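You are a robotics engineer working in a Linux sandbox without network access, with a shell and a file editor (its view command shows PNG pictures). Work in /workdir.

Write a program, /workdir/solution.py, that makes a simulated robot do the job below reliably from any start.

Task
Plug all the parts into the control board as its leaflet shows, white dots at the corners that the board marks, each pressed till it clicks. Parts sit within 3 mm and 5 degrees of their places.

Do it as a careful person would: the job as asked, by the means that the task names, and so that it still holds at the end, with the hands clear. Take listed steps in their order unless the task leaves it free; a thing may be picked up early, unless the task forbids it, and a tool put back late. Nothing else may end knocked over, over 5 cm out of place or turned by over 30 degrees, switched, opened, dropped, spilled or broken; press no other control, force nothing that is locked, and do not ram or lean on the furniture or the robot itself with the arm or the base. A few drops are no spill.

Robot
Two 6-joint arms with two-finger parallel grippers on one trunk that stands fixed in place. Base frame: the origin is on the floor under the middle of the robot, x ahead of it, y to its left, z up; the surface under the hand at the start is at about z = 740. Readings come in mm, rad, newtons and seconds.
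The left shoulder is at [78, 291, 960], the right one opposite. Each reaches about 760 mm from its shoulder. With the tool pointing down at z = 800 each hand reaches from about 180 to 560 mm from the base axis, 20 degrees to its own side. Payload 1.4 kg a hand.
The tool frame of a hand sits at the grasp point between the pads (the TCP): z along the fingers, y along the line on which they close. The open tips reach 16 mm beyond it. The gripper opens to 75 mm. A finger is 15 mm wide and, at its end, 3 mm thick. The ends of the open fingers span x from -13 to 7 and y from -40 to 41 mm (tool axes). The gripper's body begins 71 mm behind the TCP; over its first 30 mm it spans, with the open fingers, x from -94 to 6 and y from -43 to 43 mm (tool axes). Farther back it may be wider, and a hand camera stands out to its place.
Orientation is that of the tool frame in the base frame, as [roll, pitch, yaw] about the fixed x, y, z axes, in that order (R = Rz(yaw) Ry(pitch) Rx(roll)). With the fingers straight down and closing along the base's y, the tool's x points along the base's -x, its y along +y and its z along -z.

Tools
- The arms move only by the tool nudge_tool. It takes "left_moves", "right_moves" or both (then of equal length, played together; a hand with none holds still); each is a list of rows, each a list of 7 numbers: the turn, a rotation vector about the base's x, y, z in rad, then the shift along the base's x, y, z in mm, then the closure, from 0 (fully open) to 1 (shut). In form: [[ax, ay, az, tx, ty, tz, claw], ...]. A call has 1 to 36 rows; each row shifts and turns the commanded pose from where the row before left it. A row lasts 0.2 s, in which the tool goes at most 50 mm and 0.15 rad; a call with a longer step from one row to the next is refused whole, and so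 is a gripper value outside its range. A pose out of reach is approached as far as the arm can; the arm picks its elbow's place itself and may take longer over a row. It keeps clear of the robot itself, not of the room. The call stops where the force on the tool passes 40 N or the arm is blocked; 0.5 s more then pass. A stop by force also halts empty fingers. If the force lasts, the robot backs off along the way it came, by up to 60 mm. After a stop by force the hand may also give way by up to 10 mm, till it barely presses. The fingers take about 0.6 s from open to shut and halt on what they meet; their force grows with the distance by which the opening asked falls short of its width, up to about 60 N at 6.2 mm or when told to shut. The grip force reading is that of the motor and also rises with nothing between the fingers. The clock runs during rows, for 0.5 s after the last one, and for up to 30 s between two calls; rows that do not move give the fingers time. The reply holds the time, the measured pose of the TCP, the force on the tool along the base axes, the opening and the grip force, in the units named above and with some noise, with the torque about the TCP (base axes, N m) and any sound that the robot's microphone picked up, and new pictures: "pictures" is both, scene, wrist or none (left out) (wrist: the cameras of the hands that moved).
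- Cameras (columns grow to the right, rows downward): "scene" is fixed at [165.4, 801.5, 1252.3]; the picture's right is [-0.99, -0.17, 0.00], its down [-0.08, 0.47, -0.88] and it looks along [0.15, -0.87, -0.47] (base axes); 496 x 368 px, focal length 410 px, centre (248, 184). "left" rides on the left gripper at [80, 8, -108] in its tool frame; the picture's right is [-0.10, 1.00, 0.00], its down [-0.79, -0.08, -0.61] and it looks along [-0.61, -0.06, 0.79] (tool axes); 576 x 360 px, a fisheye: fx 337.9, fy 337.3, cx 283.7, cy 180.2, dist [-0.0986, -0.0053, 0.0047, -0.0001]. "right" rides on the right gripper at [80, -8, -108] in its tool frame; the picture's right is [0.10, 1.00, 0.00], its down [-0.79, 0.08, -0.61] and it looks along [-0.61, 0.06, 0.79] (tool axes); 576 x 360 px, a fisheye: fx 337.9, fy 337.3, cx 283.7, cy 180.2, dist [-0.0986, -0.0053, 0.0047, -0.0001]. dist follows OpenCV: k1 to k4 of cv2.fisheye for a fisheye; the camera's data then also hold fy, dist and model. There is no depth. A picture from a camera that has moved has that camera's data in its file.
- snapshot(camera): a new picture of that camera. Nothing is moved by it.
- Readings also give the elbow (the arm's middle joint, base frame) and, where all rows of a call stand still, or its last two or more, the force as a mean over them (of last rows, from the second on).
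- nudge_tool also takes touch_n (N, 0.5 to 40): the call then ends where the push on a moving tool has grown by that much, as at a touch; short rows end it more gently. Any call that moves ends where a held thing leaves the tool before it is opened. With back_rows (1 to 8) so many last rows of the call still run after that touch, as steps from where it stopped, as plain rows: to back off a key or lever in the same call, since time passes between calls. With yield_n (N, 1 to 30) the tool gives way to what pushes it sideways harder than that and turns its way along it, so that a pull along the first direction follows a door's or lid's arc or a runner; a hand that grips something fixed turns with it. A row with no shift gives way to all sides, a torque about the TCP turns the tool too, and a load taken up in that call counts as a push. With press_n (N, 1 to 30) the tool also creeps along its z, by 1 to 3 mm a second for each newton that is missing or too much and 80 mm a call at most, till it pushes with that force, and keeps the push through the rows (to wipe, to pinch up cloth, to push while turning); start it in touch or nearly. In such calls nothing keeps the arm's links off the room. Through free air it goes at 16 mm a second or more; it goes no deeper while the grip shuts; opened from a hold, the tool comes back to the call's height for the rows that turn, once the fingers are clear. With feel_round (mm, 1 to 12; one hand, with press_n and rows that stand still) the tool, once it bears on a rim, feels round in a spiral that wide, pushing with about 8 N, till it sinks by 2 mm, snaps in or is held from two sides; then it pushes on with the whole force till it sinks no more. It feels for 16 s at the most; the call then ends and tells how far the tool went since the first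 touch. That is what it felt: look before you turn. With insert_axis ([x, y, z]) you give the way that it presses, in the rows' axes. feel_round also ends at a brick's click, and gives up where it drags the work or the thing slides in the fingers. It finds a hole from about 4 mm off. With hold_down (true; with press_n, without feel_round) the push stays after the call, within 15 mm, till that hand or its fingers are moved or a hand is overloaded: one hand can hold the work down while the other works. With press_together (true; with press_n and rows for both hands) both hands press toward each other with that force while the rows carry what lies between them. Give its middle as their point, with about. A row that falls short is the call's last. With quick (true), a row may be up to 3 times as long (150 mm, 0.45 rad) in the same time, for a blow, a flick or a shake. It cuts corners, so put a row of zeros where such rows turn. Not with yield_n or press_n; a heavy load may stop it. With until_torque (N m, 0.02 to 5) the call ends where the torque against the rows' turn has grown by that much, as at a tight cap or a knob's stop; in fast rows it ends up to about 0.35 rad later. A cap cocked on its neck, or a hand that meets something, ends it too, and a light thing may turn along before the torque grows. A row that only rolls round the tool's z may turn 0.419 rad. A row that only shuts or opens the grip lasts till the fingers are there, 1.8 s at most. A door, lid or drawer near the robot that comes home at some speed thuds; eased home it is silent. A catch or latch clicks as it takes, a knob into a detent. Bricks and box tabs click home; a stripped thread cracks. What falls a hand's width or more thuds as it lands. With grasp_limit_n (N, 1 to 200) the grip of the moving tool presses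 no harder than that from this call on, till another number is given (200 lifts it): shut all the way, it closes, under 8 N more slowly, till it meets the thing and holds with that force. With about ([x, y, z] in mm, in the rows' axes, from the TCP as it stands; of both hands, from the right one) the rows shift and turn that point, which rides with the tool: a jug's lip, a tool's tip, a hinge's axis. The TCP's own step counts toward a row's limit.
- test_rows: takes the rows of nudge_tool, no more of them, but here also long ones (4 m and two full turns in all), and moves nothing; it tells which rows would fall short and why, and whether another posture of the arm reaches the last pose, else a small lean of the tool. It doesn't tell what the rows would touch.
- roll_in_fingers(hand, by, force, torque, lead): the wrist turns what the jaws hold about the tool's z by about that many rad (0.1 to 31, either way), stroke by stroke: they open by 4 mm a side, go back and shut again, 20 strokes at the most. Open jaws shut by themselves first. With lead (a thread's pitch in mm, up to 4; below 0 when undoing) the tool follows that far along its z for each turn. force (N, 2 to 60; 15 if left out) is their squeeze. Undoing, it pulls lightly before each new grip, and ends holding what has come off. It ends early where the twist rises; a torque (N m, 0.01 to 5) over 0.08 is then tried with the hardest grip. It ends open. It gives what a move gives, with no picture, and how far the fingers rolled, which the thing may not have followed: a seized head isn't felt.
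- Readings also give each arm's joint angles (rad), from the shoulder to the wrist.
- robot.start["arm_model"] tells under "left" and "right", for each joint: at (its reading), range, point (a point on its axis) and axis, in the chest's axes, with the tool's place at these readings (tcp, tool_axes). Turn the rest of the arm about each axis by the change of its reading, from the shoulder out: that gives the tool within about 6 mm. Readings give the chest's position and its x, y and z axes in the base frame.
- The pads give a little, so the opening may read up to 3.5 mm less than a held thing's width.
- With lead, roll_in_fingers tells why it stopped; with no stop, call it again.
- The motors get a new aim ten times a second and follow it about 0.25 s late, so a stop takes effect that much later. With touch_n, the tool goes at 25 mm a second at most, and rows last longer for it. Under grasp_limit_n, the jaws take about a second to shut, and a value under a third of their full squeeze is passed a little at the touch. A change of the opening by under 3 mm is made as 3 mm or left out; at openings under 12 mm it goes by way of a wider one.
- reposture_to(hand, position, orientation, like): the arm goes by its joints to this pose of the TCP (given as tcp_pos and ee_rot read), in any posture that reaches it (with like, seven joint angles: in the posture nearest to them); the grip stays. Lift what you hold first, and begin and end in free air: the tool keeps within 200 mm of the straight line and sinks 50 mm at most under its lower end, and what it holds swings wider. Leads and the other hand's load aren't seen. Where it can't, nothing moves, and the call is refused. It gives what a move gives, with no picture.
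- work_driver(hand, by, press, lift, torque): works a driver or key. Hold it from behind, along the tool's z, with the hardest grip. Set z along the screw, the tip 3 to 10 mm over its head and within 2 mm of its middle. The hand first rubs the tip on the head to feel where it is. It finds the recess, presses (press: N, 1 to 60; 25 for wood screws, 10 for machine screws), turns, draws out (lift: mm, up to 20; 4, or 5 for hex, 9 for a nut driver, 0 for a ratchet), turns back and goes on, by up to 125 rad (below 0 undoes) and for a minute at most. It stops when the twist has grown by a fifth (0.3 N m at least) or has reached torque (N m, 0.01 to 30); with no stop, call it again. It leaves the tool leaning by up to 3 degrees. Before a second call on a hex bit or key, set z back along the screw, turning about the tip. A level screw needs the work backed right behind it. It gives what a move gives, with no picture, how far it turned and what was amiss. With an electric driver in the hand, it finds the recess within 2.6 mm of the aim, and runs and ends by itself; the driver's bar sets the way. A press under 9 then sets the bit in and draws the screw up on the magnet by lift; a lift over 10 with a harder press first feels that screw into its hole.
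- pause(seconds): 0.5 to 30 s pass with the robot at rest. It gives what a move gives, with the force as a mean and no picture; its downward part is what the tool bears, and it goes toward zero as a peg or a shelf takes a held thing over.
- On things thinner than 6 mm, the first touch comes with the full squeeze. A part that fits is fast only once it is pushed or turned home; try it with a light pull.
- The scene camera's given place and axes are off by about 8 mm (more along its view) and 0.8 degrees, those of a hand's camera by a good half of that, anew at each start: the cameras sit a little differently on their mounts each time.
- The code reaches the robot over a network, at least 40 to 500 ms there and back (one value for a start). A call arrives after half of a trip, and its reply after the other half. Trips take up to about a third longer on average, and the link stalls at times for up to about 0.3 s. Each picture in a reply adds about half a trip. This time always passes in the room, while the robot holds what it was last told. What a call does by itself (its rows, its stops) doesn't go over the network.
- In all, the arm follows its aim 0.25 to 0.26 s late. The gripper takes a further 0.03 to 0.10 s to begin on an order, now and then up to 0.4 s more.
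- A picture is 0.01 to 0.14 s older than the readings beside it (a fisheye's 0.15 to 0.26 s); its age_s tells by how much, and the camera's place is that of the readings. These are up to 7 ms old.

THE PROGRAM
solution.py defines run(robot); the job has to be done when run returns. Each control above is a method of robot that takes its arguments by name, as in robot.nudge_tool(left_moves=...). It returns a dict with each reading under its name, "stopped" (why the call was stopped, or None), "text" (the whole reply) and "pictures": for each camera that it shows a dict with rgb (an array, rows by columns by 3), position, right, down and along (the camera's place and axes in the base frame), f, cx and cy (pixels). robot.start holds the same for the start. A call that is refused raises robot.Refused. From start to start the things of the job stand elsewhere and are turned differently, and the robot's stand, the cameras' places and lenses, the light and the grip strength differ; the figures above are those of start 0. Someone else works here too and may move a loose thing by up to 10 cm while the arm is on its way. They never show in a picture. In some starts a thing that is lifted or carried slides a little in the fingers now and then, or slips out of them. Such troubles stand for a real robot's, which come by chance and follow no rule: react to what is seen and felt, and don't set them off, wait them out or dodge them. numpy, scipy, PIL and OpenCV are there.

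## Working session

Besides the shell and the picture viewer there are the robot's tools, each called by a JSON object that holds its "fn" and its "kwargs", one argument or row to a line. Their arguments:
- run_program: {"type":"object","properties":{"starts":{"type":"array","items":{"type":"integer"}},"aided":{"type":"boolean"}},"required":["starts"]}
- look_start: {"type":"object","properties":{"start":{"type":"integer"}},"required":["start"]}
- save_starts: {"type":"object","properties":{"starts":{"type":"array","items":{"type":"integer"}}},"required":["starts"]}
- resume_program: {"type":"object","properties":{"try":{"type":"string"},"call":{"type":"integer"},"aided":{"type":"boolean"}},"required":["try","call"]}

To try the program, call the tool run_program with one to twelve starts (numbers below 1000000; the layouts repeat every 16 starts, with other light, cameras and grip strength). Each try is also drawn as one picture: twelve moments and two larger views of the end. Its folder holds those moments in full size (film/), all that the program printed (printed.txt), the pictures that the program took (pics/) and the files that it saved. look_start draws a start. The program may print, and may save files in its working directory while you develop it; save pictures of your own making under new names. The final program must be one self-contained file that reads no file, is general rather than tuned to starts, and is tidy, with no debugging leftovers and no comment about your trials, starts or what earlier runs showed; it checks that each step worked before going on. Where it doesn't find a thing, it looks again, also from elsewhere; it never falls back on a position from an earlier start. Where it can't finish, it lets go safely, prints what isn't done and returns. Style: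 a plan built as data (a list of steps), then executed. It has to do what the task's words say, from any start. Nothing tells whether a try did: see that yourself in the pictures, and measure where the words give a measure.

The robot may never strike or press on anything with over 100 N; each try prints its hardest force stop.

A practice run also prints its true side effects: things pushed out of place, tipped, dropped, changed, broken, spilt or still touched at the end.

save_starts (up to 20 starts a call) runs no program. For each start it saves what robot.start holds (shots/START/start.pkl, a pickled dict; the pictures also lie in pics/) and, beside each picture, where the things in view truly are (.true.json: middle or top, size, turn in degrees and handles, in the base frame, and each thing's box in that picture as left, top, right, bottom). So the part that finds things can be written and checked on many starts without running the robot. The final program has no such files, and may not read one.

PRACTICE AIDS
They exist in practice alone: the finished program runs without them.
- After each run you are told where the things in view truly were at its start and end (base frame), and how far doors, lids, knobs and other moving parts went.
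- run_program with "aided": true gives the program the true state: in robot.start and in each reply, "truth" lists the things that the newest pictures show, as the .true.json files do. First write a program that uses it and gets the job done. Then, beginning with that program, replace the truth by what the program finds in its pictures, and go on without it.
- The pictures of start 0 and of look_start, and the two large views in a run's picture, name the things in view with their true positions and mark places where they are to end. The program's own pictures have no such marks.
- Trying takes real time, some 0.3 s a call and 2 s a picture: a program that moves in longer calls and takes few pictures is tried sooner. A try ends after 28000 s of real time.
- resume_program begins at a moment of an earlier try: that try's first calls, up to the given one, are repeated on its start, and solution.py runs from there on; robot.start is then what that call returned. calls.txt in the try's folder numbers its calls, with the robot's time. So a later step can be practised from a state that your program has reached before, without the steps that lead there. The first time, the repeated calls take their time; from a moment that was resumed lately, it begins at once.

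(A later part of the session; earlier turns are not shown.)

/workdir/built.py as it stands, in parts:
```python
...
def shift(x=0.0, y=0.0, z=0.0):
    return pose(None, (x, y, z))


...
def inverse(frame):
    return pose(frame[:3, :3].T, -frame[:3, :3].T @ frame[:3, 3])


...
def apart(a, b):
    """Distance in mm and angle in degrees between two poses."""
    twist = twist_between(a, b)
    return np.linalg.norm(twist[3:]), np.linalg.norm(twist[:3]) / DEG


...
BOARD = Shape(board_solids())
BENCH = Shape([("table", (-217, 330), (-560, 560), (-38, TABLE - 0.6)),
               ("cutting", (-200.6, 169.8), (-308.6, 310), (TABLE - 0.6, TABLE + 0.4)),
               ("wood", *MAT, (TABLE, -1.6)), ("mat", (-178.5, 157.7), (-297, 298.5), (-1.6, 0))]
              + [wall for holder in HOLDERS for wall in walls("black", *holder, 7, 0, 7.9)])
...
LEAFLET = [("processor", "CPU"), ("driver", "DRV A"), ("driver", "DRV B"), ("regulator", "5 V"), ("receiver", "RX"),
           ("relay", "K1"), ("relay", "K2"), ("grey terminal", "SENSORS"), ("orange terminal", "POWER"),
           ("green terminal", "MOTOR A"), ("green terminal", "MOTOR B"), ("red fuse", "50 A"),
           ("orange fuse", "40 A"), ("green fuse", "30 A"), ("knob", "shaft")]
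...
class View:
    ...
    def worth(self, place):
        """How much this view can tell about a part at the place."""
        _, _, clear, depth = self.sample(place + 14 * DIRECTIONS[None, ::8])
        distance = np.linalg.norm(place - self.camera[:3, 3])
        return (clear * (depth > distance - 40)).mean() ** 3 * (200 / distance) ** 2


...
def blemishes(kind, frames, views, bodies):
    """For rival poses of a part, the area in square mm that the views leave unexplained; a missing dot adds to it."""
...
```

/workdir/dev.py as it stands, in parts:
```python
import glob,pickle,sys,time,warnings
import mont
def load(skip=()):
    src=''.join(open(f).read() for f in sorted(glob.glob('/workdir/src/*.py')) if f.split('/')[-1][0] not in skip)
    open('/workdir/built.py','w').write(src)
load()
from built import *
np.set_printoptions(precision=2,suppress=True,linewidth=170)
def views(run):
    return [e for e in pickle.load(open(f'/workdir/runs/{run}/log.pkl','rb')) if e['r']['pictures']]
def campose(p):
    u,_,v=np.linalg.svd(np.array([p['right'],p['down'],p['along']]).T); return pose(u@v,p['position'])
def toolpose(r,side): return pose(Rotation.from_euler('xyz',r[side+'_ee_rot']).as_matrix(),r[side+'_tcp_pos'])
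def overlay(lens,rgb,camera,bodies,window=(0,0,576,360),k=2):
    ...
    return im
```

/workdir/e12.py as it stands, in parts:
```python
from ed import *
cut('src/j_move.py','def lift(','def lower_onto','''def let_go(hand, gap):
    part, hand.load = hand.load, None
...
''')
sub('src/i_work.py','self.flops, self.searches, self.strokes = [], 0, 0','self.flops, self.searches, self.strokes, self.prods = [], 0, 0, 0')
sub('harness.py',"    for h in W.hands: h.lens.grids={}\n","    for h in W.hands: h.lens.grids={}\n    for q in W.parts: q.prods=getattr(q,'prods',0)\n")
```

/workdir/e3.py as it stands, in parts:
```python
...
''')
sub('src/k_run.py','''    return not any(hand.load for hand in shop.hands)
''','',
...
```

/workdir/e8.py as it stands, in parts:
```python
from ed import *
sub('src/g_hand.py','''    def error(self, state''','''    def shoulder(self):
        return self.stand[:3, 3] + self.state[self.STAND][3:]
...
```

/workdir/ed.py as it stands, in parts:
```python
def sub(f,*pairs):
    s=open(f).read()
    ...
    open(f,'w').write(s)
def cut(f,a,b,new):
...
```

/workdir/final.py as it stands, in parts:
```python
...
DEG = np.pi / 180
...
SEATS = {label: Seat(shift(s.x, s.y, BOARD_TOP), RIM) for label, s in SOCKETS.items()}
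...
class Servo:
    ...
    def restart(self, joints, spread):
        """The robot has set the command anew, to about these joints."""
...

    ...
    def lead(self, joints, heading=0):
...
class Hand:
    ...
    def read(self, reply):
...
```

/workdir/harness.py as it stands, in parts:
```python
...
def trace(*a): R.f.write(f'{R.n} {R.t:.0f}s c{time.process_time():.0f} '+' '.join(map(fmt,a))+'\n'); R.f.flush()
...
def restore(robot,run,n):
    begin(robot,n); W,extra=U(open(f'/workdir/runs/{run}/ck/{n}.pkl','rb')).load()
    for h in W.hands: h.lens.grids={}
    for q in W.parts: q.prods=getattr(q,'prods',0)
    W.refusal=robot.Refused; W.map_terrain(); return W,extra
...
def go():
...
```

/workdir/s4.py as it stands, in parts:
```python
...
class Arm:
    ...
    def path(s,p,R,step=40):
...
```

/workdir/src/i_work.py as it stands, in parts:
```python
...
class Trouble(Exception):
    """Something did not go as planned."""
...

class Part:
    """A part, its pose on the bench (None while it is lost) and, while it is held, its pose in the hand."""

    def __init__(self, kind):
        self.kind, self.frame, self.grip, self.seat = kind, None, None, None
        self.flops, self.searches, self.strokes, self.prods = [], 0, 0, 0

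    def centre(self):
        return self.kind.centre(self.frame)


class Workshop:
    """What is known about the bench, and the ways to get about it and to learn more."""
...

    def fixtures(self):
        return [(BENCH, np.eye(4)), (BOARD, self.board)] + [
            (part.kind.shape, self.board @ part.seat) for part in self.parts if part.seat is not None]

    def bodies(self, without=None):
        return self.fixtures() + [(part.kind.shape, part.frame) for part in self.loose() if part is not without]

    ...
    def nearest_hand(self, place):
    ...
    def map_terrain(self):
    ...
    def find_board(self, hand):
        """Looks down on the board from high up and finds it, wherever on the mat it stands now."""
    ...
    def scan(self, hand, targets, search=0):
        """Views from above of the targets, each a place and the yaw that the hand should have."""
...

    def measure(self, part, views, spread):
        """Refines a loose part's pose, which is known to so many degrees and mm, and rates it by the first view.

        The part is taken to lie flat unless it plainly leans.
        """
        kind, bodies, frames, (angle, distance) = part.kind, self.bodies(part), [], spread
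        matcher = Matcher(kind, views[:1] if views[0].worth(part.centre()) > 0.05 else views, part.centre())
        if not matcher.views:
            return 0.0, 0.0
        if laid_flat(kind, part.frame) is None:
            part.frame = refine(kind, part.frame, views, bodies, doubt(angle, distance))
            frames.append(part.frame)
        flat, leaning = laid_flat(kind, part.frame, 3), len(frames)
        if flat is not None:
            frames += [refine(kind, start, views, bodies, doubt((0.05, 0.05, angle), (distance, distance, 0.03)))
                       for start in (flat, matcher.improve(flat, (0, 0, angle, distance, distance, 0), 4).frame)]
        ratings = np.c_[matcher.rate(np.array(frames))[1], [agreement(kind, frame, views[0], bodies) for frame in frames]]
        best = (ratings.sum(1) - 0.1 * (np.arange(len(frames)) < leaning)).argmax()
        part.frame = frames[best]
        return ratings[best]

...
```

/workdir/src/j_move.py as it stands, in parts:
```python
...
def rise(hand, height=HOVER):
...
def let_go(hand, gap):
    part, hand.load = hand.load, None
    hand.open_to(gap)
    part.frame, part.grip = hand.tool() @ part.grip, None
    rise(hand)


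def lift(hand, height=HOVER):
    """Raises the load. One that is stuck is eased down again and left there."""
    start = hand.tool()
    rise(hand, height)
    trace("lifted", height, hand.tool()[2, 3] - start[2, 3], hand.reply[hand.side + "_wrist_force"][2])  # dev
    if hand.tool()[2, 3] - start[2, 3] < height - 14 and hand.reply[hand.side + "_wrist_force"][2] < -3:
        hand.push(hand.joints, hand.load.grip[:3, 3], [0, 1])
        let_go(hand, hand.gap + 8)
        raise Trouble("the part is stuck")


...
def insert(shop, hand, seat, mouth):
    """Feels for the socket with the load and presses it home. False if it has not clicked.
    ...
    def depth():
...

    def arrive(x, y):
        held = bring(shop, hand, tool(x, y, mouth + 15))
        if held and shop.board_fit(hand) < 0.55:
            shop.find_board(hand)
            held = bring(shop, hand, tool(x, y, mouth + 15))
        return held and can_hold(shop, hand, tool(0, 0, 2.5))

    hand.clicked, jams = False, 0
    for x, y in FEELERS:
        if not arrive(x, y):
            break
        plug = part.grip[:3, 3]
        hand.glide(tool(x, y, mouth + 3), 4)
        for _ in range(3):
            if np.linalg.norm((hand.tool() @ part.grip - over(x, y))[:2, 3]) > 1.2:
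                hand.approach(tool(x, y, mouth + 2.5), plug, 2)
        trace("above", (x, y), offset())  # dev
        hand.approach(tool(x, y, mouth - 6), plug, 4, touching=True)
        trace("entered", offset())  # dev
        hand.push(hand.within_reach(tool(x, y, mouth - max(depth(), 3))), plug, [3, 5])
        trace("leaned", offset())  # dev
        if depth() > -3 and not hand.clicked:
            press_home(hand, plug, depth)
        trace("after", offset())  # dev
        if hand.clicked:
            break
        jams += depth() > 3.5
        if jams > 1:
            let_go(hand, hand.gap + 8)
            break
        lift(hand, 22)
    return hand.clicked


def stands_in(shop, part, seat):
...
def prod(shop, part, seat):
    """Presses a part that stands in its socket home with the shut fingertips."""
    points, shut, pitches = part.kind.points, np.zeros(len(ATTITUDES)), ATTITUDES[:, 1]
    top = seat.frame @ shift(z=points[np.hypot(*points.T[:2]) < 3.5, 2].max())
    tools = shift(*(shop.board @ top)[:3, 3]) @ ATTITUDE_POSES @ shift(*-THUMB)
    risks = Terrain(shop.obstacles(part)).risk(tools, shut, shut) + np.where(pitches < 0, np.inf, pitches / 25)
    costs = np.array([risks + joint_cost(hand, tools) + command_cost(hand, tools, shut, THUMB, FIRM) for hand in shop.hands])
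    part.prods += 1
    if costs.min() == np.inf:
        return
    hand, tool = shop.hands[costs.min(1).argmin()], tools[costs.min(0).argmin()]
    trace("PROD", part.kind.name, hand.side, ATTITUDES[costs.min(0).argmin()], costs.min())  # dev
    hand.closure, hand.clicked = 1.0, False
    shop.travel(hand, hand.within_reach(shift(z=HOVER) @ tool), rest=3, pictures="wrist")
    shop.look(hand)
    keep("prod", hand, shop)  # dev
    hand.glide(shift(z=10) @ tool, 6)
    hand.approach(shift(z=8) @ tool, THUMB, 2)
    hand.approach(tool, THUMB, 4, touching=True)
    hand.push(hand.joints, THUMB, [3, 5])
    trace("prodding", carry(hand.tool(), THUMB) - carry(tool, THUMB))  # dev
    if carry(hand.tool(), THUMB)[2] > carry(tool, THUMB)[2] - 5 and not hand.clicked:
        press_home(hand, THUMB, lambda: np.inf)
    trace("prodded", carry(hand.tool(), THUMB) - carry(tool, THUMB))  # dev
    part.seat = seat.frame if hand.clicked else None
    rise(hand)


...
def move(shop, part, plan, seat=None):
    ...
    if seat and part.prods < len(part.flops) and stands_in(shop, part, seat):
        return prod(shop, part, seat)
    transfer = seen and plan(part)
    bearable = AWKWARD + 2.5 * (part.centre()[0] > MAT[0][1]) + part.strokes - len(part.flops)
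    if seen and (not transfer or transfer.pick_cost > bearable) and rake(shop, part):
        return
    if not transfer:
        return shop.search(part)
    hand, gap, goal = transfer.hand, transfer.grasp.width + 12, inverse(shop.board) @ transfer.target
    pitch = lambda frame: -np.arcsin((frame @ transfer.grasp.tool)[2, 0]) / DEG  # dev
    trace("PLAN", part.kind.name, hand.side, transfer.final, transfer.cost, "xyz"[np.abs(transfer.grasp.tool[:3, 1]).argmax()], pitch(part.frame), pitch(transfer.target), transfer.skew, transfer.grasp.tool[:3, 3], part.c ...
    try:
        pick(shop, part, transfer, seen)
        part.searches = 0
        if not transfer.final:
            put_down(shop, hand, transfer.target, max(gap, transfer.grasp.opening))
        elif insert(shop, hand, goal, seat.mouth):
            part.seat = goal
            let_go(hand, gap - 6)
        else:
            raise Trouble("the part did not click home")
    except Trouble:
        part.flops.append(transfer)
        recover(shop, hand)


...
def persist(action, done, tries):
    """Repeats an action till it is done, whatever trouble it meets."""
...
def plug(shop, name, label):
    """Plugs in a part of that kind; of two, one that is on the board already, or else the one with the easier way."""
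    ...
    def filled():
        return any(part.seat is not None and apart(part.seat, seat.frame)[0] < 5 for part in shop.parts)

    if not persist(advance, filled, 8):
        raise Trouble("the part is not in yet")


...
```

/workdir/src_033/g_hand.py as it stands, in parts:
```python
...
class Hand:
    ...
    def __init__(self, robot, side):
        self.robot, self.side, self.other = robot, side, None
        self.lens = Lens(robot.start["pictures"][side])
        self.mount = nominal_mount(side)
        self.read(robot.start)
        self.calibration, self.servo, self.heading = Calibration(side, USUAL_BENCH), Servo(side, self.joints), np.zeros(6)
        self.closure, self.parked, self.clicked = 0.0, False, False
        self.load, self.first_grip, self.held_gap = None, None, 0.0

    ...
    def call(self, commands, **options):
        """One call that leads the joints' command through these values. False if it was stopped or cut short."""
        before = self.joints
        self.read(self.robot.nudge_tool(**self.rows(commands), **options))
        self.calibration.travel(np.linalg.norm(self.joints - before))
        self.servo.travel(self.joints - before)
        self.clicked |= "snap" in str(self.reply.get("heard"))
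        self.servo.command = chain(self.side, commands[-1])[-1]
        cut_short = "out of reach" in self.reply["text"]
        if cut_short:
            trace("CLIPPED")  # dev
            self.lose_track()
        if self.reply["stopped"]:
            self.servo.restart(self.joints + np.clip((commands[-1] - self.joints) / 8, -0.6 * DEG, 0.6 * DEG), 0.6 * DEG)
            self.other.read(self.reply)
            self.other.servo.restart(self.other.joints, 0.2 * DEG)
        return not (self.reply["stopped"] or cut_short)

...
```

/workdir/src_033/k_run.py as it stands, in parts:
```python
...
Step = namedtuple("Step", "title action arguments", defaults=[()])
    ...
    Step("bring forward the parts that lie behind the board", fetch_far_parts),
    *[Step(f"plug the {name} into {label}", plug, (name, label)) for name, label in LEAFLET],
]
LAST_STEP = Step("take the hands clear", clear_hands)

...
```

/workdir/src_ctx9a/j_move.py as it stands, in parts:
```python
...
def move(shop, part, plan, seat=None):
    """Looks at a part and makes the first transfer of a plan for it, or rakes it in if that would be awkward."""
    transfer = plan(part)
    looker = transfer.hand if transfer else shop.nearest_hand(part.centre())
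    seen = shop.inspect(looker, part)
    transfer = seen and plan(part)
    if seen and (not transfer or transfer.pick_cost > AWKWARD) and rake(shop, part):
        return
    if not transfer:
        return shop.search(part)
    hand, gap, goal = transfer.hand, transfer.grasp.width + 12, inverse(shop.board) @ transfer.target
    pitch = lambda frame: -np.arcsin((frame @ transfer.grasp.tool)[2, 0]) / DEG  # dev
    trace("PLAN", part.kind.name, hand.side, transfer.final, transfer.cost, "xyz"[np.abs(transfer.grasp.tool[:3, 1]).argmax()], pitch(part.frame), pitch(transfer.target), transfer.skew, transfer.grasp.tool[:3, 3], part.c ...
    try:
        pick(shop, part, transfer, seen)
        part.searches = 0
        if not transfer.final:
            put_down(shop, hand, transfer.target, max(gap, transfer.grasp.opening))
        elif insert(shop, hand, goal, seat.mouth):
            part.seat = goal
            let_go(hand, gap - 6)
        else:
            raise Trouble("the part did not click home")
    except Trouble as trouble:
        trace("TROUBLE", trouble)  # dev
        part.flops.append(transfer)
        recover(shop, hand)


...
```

```bash
cd /workdir; cat > e13.py <<'EOF'
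from ed import *
sub('src/g_hand.py','''        self.clicked |= "snap" in str(self.reply.get("heard"))
''','''        heard = str(self.reply.get("heard"))
        self.clicked = self.clicked and "pop" not in heard or heard.rfind("snap") > heard.rfind("pop")
        self.popped |= "pop" in heard
        if "pop" in heard or "thud" in heard: trace("HEARD", heard)  # dev
''','self.closure, self.parked, self.clicked = 0.0, False, False','self.closure, self.parked, self.clicked, self.popped = 0.0, False, False, False')
sub('src/i_work.py','''class Part:''','''class Stuck(Trouble):
    """A part did not come up with the hand."""


class Part:''',
'''    def fixtures(self):
        return [(BENCH, np.eye(4)), (BOARD, self.board)] + [
            (part.kind.shape, self.board @ part.seat) for part in self.parts if part.seat is not None]

    def bodies(self, without=None):
        return self.fixtures() + [''','''    def seated(self):
        return [part for part in self.parts if part.seat is not None]

    def fixtures(self, without=None):
        return [(BENCH, np.eye(4)), (BOARD, self.board)] + [
            (part.kind.shape, self.board @ part.seat) for part in self.seated() if part is not without]

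    def bodies(self, without=None):
        return self.fixtures(without) + [''',
'''    def measure(self, part, views, spread):''','''    def strays(self):
        """The plugged parts that views from several sides fail to show in their sockets."""
        unproven, missed = self.seated(), set()
        rivals = [shift(*step) for step in ((0, 0, 0), (0, 0, -50), (9, 0, 0), (-9, 0, 0), (0, 9, 0), (0, -9, 0))]
        for yaw in (0, 50, -50, 20):
            place = np.mean([(self.board @ part.seat)[:3, 3] for part in unproven or self.seated()], 0)
            for view in self.scan(self.nearest_hand(place), [(*place[:2], yaw)] if unproven else []):
                for part in [part for part in unproven if view.worth(part.kind.centre(self.board @ part.seat)) > 0.1]:
                    flaws = blemishes(part.kind, rivals @ self.board @ part.seat, [view], self.bodies(part))
                    trace("sits", part.kind.name, (flaws[1:] - flaws[0]).round())  # dev
                    missed.add(part) if flaws.argmin() else unproven.remove(part)
        return [part for part in unproven if part in missed]

    def measure(self, part, views, spread):''')
sub('src/j_move.py','raise Trouble("the part is stuck")','raise Stuck("the part is stuck")',
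'''        if hand.clicked:
            break
        jams += depth() > 3.5
        if jams > 1:
            let_go(hand, hand.gap + 8)
            break
''','''        jams += depth() > 3.5
        if hand.clicked or jams > 1:
            let_go(hand, hand.gap + 7)
            break
''','''    hand.clicked, jams = False, 0
''','''    jams = 0
''','''    part.seat = seat.frame if hand.clicked else None
    rise(hand)
''','''    rise(hand)
    part.seat = seat.frame if hand.clicked else None
''',
'''    hand, gap, goal = transfer.hand, transfer.grasp.width + 12, inverse(shop.board) @ transfer.target
''','''    hand, goal = transfer.hand, inverse(shop.board) @ transfer.target
    hand.clicked = False
''','max(gap, transfer.grasp.opening)','max(transfer.grasp.width + 12, transfer.grasp.opening)',
'''            part.seat = goal
            let_go(hand, gap - 6)
''','''            part.seat = goal
''','''    except Trouble:
        part.flops.append(transfer)
''','''    except Trouble as trouble:
        if isinstance(trouble, Stuck) and (hand.clicked or part.prods) and seat and stands_in(shop, part, seat):
            part.seat = seat.frame
        part.flops.append(transfer)
''',
'''        return any(part.seat is not None and apart(part.seat, seat.frame)[0] < 5 for part in shop.parts)

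    if not persist(advance, filled, 8):
        raise Trouble("the part is not in yet")
''','''        return any(apart(part.seat, seat.frame)[0] < 5 for part in shop.seated())

    if not persist(advance, filled, 8):
        raise Trouble("the part is not in yet")
    if any(hand.popped for hand in shop.hands):
        review(shop, LEAFLET[:LEAFLET.index((name, label)) + 1])


def review(shop, entries):
    """Looks the board over, and plugs in again whichever of these entries of the leaflet has come out."""
    for hand in shop.hands:
        hand.popped = False
    strays = shop.strays()
    for part in strays:
        trace("STRAY", part.kind.name)  # dev
        part.frame, part.seat = shop.board @ part.seat, None
    for name, label in entries:
        plug(shop, name, label)
    if strays:
        raise Trouble("a part had come out again")
''')
sub('src/k_run.py','''for name, label in LEAFLET],
''','''for name, label in LEAFLET],
    Step("see that every part sits in its socket", review, (LEAFLET,)),
''')
sub('harness.py',"for h in W.hands: h.lens.grids={}","for h in W.hands: h.lens.grids={}; h.popped=False")
EOF
python3 e13.py; python3 dev.py; sed -n '/^def insert/,$p' src/j_move.py | grep -v "# dev" | head -150
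```

```text
def insert(shop, hand, seat, mouth):
    """Feels for the socket with the load and presses it home. False if it has not clicked.

    A part that sinks in for the second time without a click is left standing there.
    """
    part = hand.load

    def over(x=0.0, y=0.0, z=0.0):
        return shop.board @ shift(x, y, z) @ seat

    def tool(*place):
        return over(*place) @ inverse(part.grip)

    def depth():
        return seat[2, 3] + mouth - (hand.tool() @ part.grip)[2, 3]


    def arrive(x, y):
        held = bring(shop, hand, tool(x, y, mouth + 15))
        if held and shop.board_fit(hand) < 0.55:
            shop.find_board(hand)
            held = bring(shop, hand, tool(x, y, mouth + 15))
        return held and can_hold(shop, hand, tool(0, 0, 2.5))

    jams = 0
    for x, y in FEELERS:
        if not arrive(x, y):
            break
        plug = part.grip[:3, 3]
        hand.glide(tool(x, y, mouth + 3), 4)
        for _ in range(3):
            if np.linalg.norm((hand.tool() @ part.grip - over(x, y))[:2, 3]) > 1.2:
                hand.approach(tool(x, y, mouth + 2.5), plug, 2)
        hand.approach(tool(x, y, mouth - 6), plug, 4, touching=True)
        hand.push(hand.within_reach(tool(x, y, mouth - max(depth(), 3))), plug, [3, 5])
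        if depth() > -3 and not hand.clicked:
            press_home(hand, plug, depth)
        jams += depth() > 3.5
        if hand.clicked or jams > 1:
            let_go(hand, hand.gap + 7)
            break
        lift(hand, 22)
    return hand.clicked


def stands_in(shop, part, seat):
    return np.less(mismatch(part.kind, part.frame, shop.board @ seat.frame), (seat.mouth - 1, 20)).all()


def prod(shop, part, seat):
    """Presses a part that stands in its socket home with the shut fingertips."""
    points, shut, pitches = part.kind.points, np.zeros(len(ATTITUDES)), ATTITUDES[:, 1]
    top = seat.frame @ shift(z=points[np.hypot(*points.T[:2]) < 3.5, 2].max())
    tools = shift(*(shop.board @ top)[:3, 3]) @ ATTITUDE_POSES @ shift(*-THUMB)
    risks = Terrain(shop.obstacles(part)).risk(tools, shut, shut) + np.where(pitches < 0, np.inf, pitches / 25)
    costs = np.array([risks + joint_cost(hand, tools) + command_cost(hand, tools, shut, THUMB, FIRM) for hand in shop.hands])
    part.prods += 1
    if costs.min() == np.inf:
        return
    hand, tool = shop.hands[costs.min(1).argmin()], tools[costs.min(0).argmin()]
    hand.closure, hand.clicked = 1.0, False
    shop.travel(hand, hand.within_reach(shift(z=HOVER) @ tool), rest=3, pictures="wrist")
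    shop.look(hand)
    hand.glide(shift(z=10) @ tool, 6)
    hand.approach(shift(z=8) @ tool, THUMB, 2)
    hand.approach(tool, THUMB, 4, touching=True)
    hand.push(hand.joints, THUMB, [3, 5])
    if carry(hand.tool(), THUMB)[2] > carry(tool, THUMB)[2] - 5 and not hand.clicked:
        press_home(hand, THUMB, lambda: np.inf)
    rise(hand)
    part.seat = seat.frame if hand.clicked else None


def safe_place(shop, hand):
    """A pose for the load on a free spot of the mat, as it lay before but for its yaw; else the one that it had."""
    part, yaws = hand.load, np.arange(-180, 180, 20)
    frames = [part.kind.resting(spin("z", yaw) @ pose(part.frame[:3, :3]), *spot, 0)
              for spot in shop.terrain.free_spots(25, 8) for yaw in yaws]
    tools = np.array([part.frame] + frames) @ inverse(hand.first_grip)
    costs = holding_costs(shop, hand, tools) + np.abs(hand.calibration.true_joints(tools)[:, 3:]).sum(1) / 3
    return frames[costs[1:].argmin()] if costs[1:].min(initial=np.inf) < costs[0] + 3 else part.frame


def recover(shop, hand):
    """After trouble: notes where a lost load fell, sets down one that is still held, and gets the hand up."""
    part = hand.load
    if part and hand.gap < hand.held_gap - 3:
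        part.frame, part.grip, hand.load = hand.tool() @ part.grip, None, None
        part.frame[2, 3] -= part.centre()[2] - 8
        part.searches = 0
    if hand.load:
        lift(hand)
        put_down(shop, hand, safe_place(shop, hand), hand.gap + 12)
    else:
        rise(hand)


def rake(shop, part):
    """Draws a far part nearer with the shut fingers. False if there is no way to."""
    found = strokes(shop.hands, Terrain(shop.obstacles(part)), carry(part.frame, part.kind.points))
    stroke = min(found, key=lambda stroke: stroke.cost, default=None)
    if not stroke or distance_out(shop.nearest_hand(part.centre()), part.centre()) < 560:
        return False
    hand, hand.closure = stroke.hand, 1.0
    shop.travel(hand, hand.within_reach(shift(z=HOVER) @ stroke.tool), rest=3, pictures="wrist")
    shop.look(hand)
    hand.glide(shift(z=12) @ stroke.tool, 6)
    hand.approach(stroke.tool, RAKE, 3, touching=True)
    end = shift(*stroke.way * (1 + TRAIL / np.linalg.norm(stroke.way))) @ stroke.tool
    hand.command([hand.pushing(joints, RAKE, 0) for joints in hand.line(end, 4)], 2)
    part.frame = shift(*(carry(hand.tool(), RAKE) - carry(stroke.tool, RAKE))[:2]) @ part.frame
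    part.searches, part.strokes = 0, part.strokes + 1
    rise(hand)
    if not shop.inspect(hand, part):
        shop.search(part)
    return True


def move(shop, part, plan, seat=None):
    """Looks at a part and makes the first transfer of a plan for it, unless it is better raked in or prodded home."""
    transfer = plan(part)
    looker = transfer.hand if transfer else shop.nearest_hand(part.centre())
    seen = shop.inspect(looker, part)
    if seat and part.prods < len(part.flops) and stands_in(shop, part, seat):
        return prod(shop, part, seat)
    transfer = seen and plan(part)
    bearable = AWKWARD + 2.5 * (part.centre()[0] > MAT[0][1]) + part.strokes - len(part.flops)
    if seen and (not transfer or transfer.pick_cost > bearable) and rake(shop, part):
        return
    if not transfer:
        return shop.search(part)
    hand, goal = transfer.hand, inverse(shop.board) @ transfer.target
    hand.clicked = False
    try:
        pick(shop, part, transfer, seen)
        part.searches = 0
        if not transfer.final:
            put_down(shop, hand, transfer.target, max(transfer.grasp.width + 12, transfer.grasp.opening))
        elif insert(shop, hand, goal, seat.mouth):
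            part.seat = goal
        else:
            raise Trouble("the part did not click home")
    except Trouble as trouble:
        if isinstance(trouble, Stuck) and (hand.clicked or part.prods) and seat and stands_in(shop, part, seat):
            part.seat = seat.frame
        part.flops.append(transfer)
        recover(shop, hand)


def planner(shop, seat, future=()):
```

```bash
cd /workdir; cat > e14.py <<'EOF'
from ed import *
cut('src/i_work.py','    def strays(self):','    def measure(','''    def sits(self, part, view):
        """Tells whether a plugged part explains the view better in its socket than beside it or gone."""
        steps = np.array([shift(), shift(z=-50), shift(x=9), shift(x=-9), shift(y=9), shift(y=-9)])
        flaws = blemishes(part.kind, steps @ self.board @ part.seat, [view], self.bodies(part))
        trace("sits", part.kind.name, (flaws[1:] - flaws[0]).round())  # dev
        return flaws.argmin() == 0

    def strays(self):
        """The plugged parts that views from several sides fail to show in their sockets."""
        self.find_board(self.nearest_hand(self.board[:3, 3]))
        places, shown = {part: part.kind.centre(self.board @ part.seat) for part in self.seated()}, set()
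        for yaw in (0, 50, -50, 20):
            if not places:
                break
            middle = np.mean(list(places.values()), 0)
            for view in self.scan(self.nearest_hand(middle), [(*middle[:2], yaw)]):
                clear = {part for part, place in places.items() if view.worth(place) > 0.1}
                places = {part: place for part, place in places.items() if not (part in clear and self.sits(part, view))}
                shown |= clear
        return [part for part in places if part in shown]

''')
sub('src/j_move.py','depth() > 3.5','depth() > 4')
EOF
python3 e14.py; python3 dev.py; python3 make.py; python3 -m pyflakes final.py 2>/dev/null | head; cat make.py | head -30; cat > solution.py <<'EOF'
import sys; sys.path.insert(0,"/workdir")
from harness import *
import harness
def run(robot):
    W,left=restore(robot,'034_start73',280)
    h=W.hands[0]
    for x in W.hands: x.read(robot.start); x.servo.restart(x.joints+x.servo.lead(x.joints),0.4*DEG)
    h.parked=False; W.hands[1].parked=True; h.closure=1
    d=pickle.load(open('/workdir/runs/034_start73/keep/0309_grip.pkl','rb'))
    for q,(n,f,g,s) in zip(W.parts,d['parts']):
        if not s: q.frame,q.grip=f,g
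        if g is not None: h.load=q
    part=h.load; h.held_gap=h.gap; h.first_grip=part.grip; W.board=d['board']; W.map_terrain()
    try: lift(h,22)
    except Trouble: pass
    part.seat=SEATS['MOTOR A'].frame
    # pretend that the knob was plugged, and that the orange terminal is falsely seen out once
    W.parts[-1].seat=SEATS['shaft'].frame
    old=Workshop.sits; cnt=[0]
    def sits(s,p,v):
        if p.kind.name=='orange terminal' and cnt[0]<4: cnt[0]+=1; return False
        return old(s,p,v)
    Workshop.sits=sits
    built.Workshop.__init__=lambda *a:None; built.resumed=lambda *a:(W,[Step('review',review,(LEAFLET[:10]+LEAFLET[-1:],))]); go()
EOF
```

```text
2416 lines
import glob,re,sys
src=''.join(open(f).read() for f in sorted(glob.glob('/workdir/src/*.py')) if not f.endswith('z_dev.py'))
out=''.join(l for l in src.splitlines(True) if not l.rstrip().endswith('# dev'))
compile(out,'s','exec'); open(sys.argv[1] if sys.argv[1:] else '/workdir/final.py','w').write(out); print(out.count('\n'),'lines')
```

{"fn": "resume_program", "kwargs": {
  "try": "034_start73",
  "call": 323
}}

```text
start 73: the program ran to its end; ended at 1360 s after 73 calls; force stops 0; side effects: none; picture: runs/041_start73/film.png
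truly, at the start (base frame, mm): processor module middle [308.0, 51.0, 758.0], turned 122.0 degrees; regulator module middle [337.0, 140.0, 757.0], turned 41.0 degrees; receiver module middle [598.0, -134.0, 758.0], turned -168.0 degrees; motor driver middle [468.0, 100.0, 756.0], turned 107.0 degrees; motor driver middle [273.0, 175.0, 748.0], turned 112.0 degrees; plug-in relay middle [510.0, 213.0, 756.0], turned 128.0 degrees; plug-in relay middle [289.0, -170.0, 756.0], turned -174.0 degrees; green blade fuse middle [287.0, -125.0, 752.0], turned 117.0 degrees; orange blade fuse middle [348.0, -122.0, 752.0], turned 153.0 degrees; red blade fuse middle [275.0, -35.0, 749.0], turned -179.0 degrees; two-way terminal block middle [350.0, 20.0, 755.0], turned -20.0 degrees; two-way terminal block middle [408.0, -253.0, 755.0], turned 149.0 degrees; three-way terminal block middle [473.0, -237.0, 755.0], turned -113.0 degrees; four-way terminal block middle [610.0, -343.0, 755.0], turned 95.0 degrees; speed knob middle [320.0, 211.0, 756.0], turned 26.0 degrees; control board middle [465.0, -70.0, 768.0], turned -90.0 degrees
truly, at the end (base frame, mm): processor module middle [419.0, -106.0, 775.0], turned -89.0 degrees; regulator module middle [468.0, -125.0, 775.0], turned -88.0 degrees; receiver module middle [468.0, -159.0, 776.0], turned -89.0 degrees; motor driver middle [467.0, -53.0, 777.0], turned -89.0 degrees; motor driver middle [467.0, -89.0, 777.0], turned -88.0 degrees; plug-in relay middle [466.0, -17.0, 781.0], turned 90.0 degrees; plug-in relay middle [465.0, 19.0, 781.0], turned 92.0 degrees; green blade fuse middle [287.0, -125.0, 752.0], turned 117.0 degrees; orange blade fuse middle [348.0, -122.0, 752.0], turned 152.0 degrees; red blade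 fuse middle [273.0, -35.0, 749.0], turned 180.0 degrees; two-way terminal block middle [510.0, 20.0, 778.0], turned -89.0 degrees; two-way terminal block middle [408.0, -253.0, 755.0], turned 149.0 degrees; three-way terminal block middle [511.0, -76.0, 777.0], turned -90.0 degrees; four-way terminal block middle [512.0, -138.0, 777.0], turned -90.0 degrees; speed knob middle [420.0, -158.0, 786.0], turned -41.0 degrees; dusting brush middle [340.0, 415.0, 783.0], turned -90.0 degrees
review: a part had come out again
All parts have clicked home.
cpu 51 MB 414
```

```bash
cd /workdir; grep -E "sits|STRAY|PROD|TROUBLE|BOARD" runs/041_start73/trace.txt | cut -c1-200 | head -50; cat full_solution.py
```

```text
284 1086s c1 TROUBLE the part is stuck
286 1097s c3 BOARD [0.76 0.76] [0.99 -1.66 1.75]
287 1102s c5 sits processor [757.00 711.00 675.00 379.00 449.00]
287 1102s c5 sits driver [276.00 189.00 392.00 300.00 252.00]
287 1102s c5 sits driver [306.00 206.00 424.00 333.00 280.00]
287 1102s c5 sits regulator [232.00 144.00 292.00 305.00 216.00]
287 1102s c6 sits receiver [432.00 284.00 326.00 431.00 422.00]
287 1102s c6 sits relay [633.00 498.00 523.00 444.00 366.00]
287 1102s c6 sits relay [696.00 492.00 500.00 381.00 478.00]
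287 1102s c6 sits grey terminal [209.00 97.00 352.00 204.00 122.00]
287 1102s c6 sits green terminal [166.00 178.00 287.00 223.00 137.00]
287 1102s c6 sits knob [-175.00 -106.00 -26.00 -29.00 -36.00]
288 1109s c7 sits knob [-145.00 -78.00 28.00 -77.00 -31.00]
289 1115s c8 sits knob [-190.00 -64.00 -20.00 -75.00 -74.00]
290 1120s c8 sits knob [-158.00 -107.00 -68.00 -39.00 -21.00]
290 1120s c8 STRAY orange terminal
290 1120s c8 STRAY knob
308 1169s c17 BOARD [0.72 0.75] [0.68 -1.95 1.47]
309 1174s c18 sits processor [758.00 710.00 688.00 387.00 462.00]
309 1174s c18 sits driver [281.00 193.00 396.00 316.00 273.00]
309 1174s c19 sits driver [288.00 229.00 394.00 330.00 254.00]
309 1174s c19 sits regulator [235.00 154.00 290.00 320.00 195.00]
309 1174s c19 sits receiver [444.00 324.00 323.00 463.00 430.00]
309 1174s c19 sits relay [634.00 506.00 523.00 440.00 390.00]
309 1174s c19 sits relay [651.00 473.00 455.00 372.00 476.00]
309 1174s c19 sits grey terminal [157.00 89.00 300.00 168.00 190.00]
309 1174s c19 sits orange terminal [320.00 221.00 434.00 343.00 369.00]
309 1174s c20 sits green terminal [150.00 172.00 263.00 209.00 110.00]
315 1215s c32 BOARD [0.76 0.78] [0.74 -2.13 1.72]
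350 1342s c47 TROUBLE a part had come out again
351 1347s c48 BOARD [0.73 0.75] [0.57 -2.12 1.63]
352 1352s c50 sits processor [742.00 712.00 681.00 376.00 446.00]
352 1352s c50 sits driver [288.00 200.00 404.00 303.00 271.00]
352 1352s c50 sits driver [299.00 240.00 415.00 331.00 278.00]
352 1352s c50 sits regulator [233.00 150.00 294.00 319.00 195.00]
352 1352s c51 sits receiver [413.00 268.00 315.00 396.00 430.00]
352 1352s c51 sits relay [623.00 500.00 514.00 431.00 368.00]
352 1352s c51 sits relay [677.00 476.00 498.00 375.00 470.00]
352 1352s c51 sits grey terminal [195.00 101.00 329.00 160.00 130.00]
352 1352s c51 sits orange terminal [328.00 229.00 447.00 353.00 381.00]
352 1352s c51 sits green terminal [143.00 167.00 267.00 204.00 107.00]
352 1352s c51 sits knob [283.00 311.00 329.00 315.00 326.00]
import sys; sys.path.insert(0,"/workdir")
from harness import *
def run(robot): whole(robot)
```

```bash
cd /workdir; python3 dev.py; cp full_solution.py solution.py; df -h . | tail -1; du -sh runs; free -m
```

```text
/dev/vda        252G  5.8G   76G   8% /
4.2G	runs
               total        used        free      shared  buff/cache   available
Mem:            3984         374        3468          13         388        3610
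Swap:              0           0           0
```

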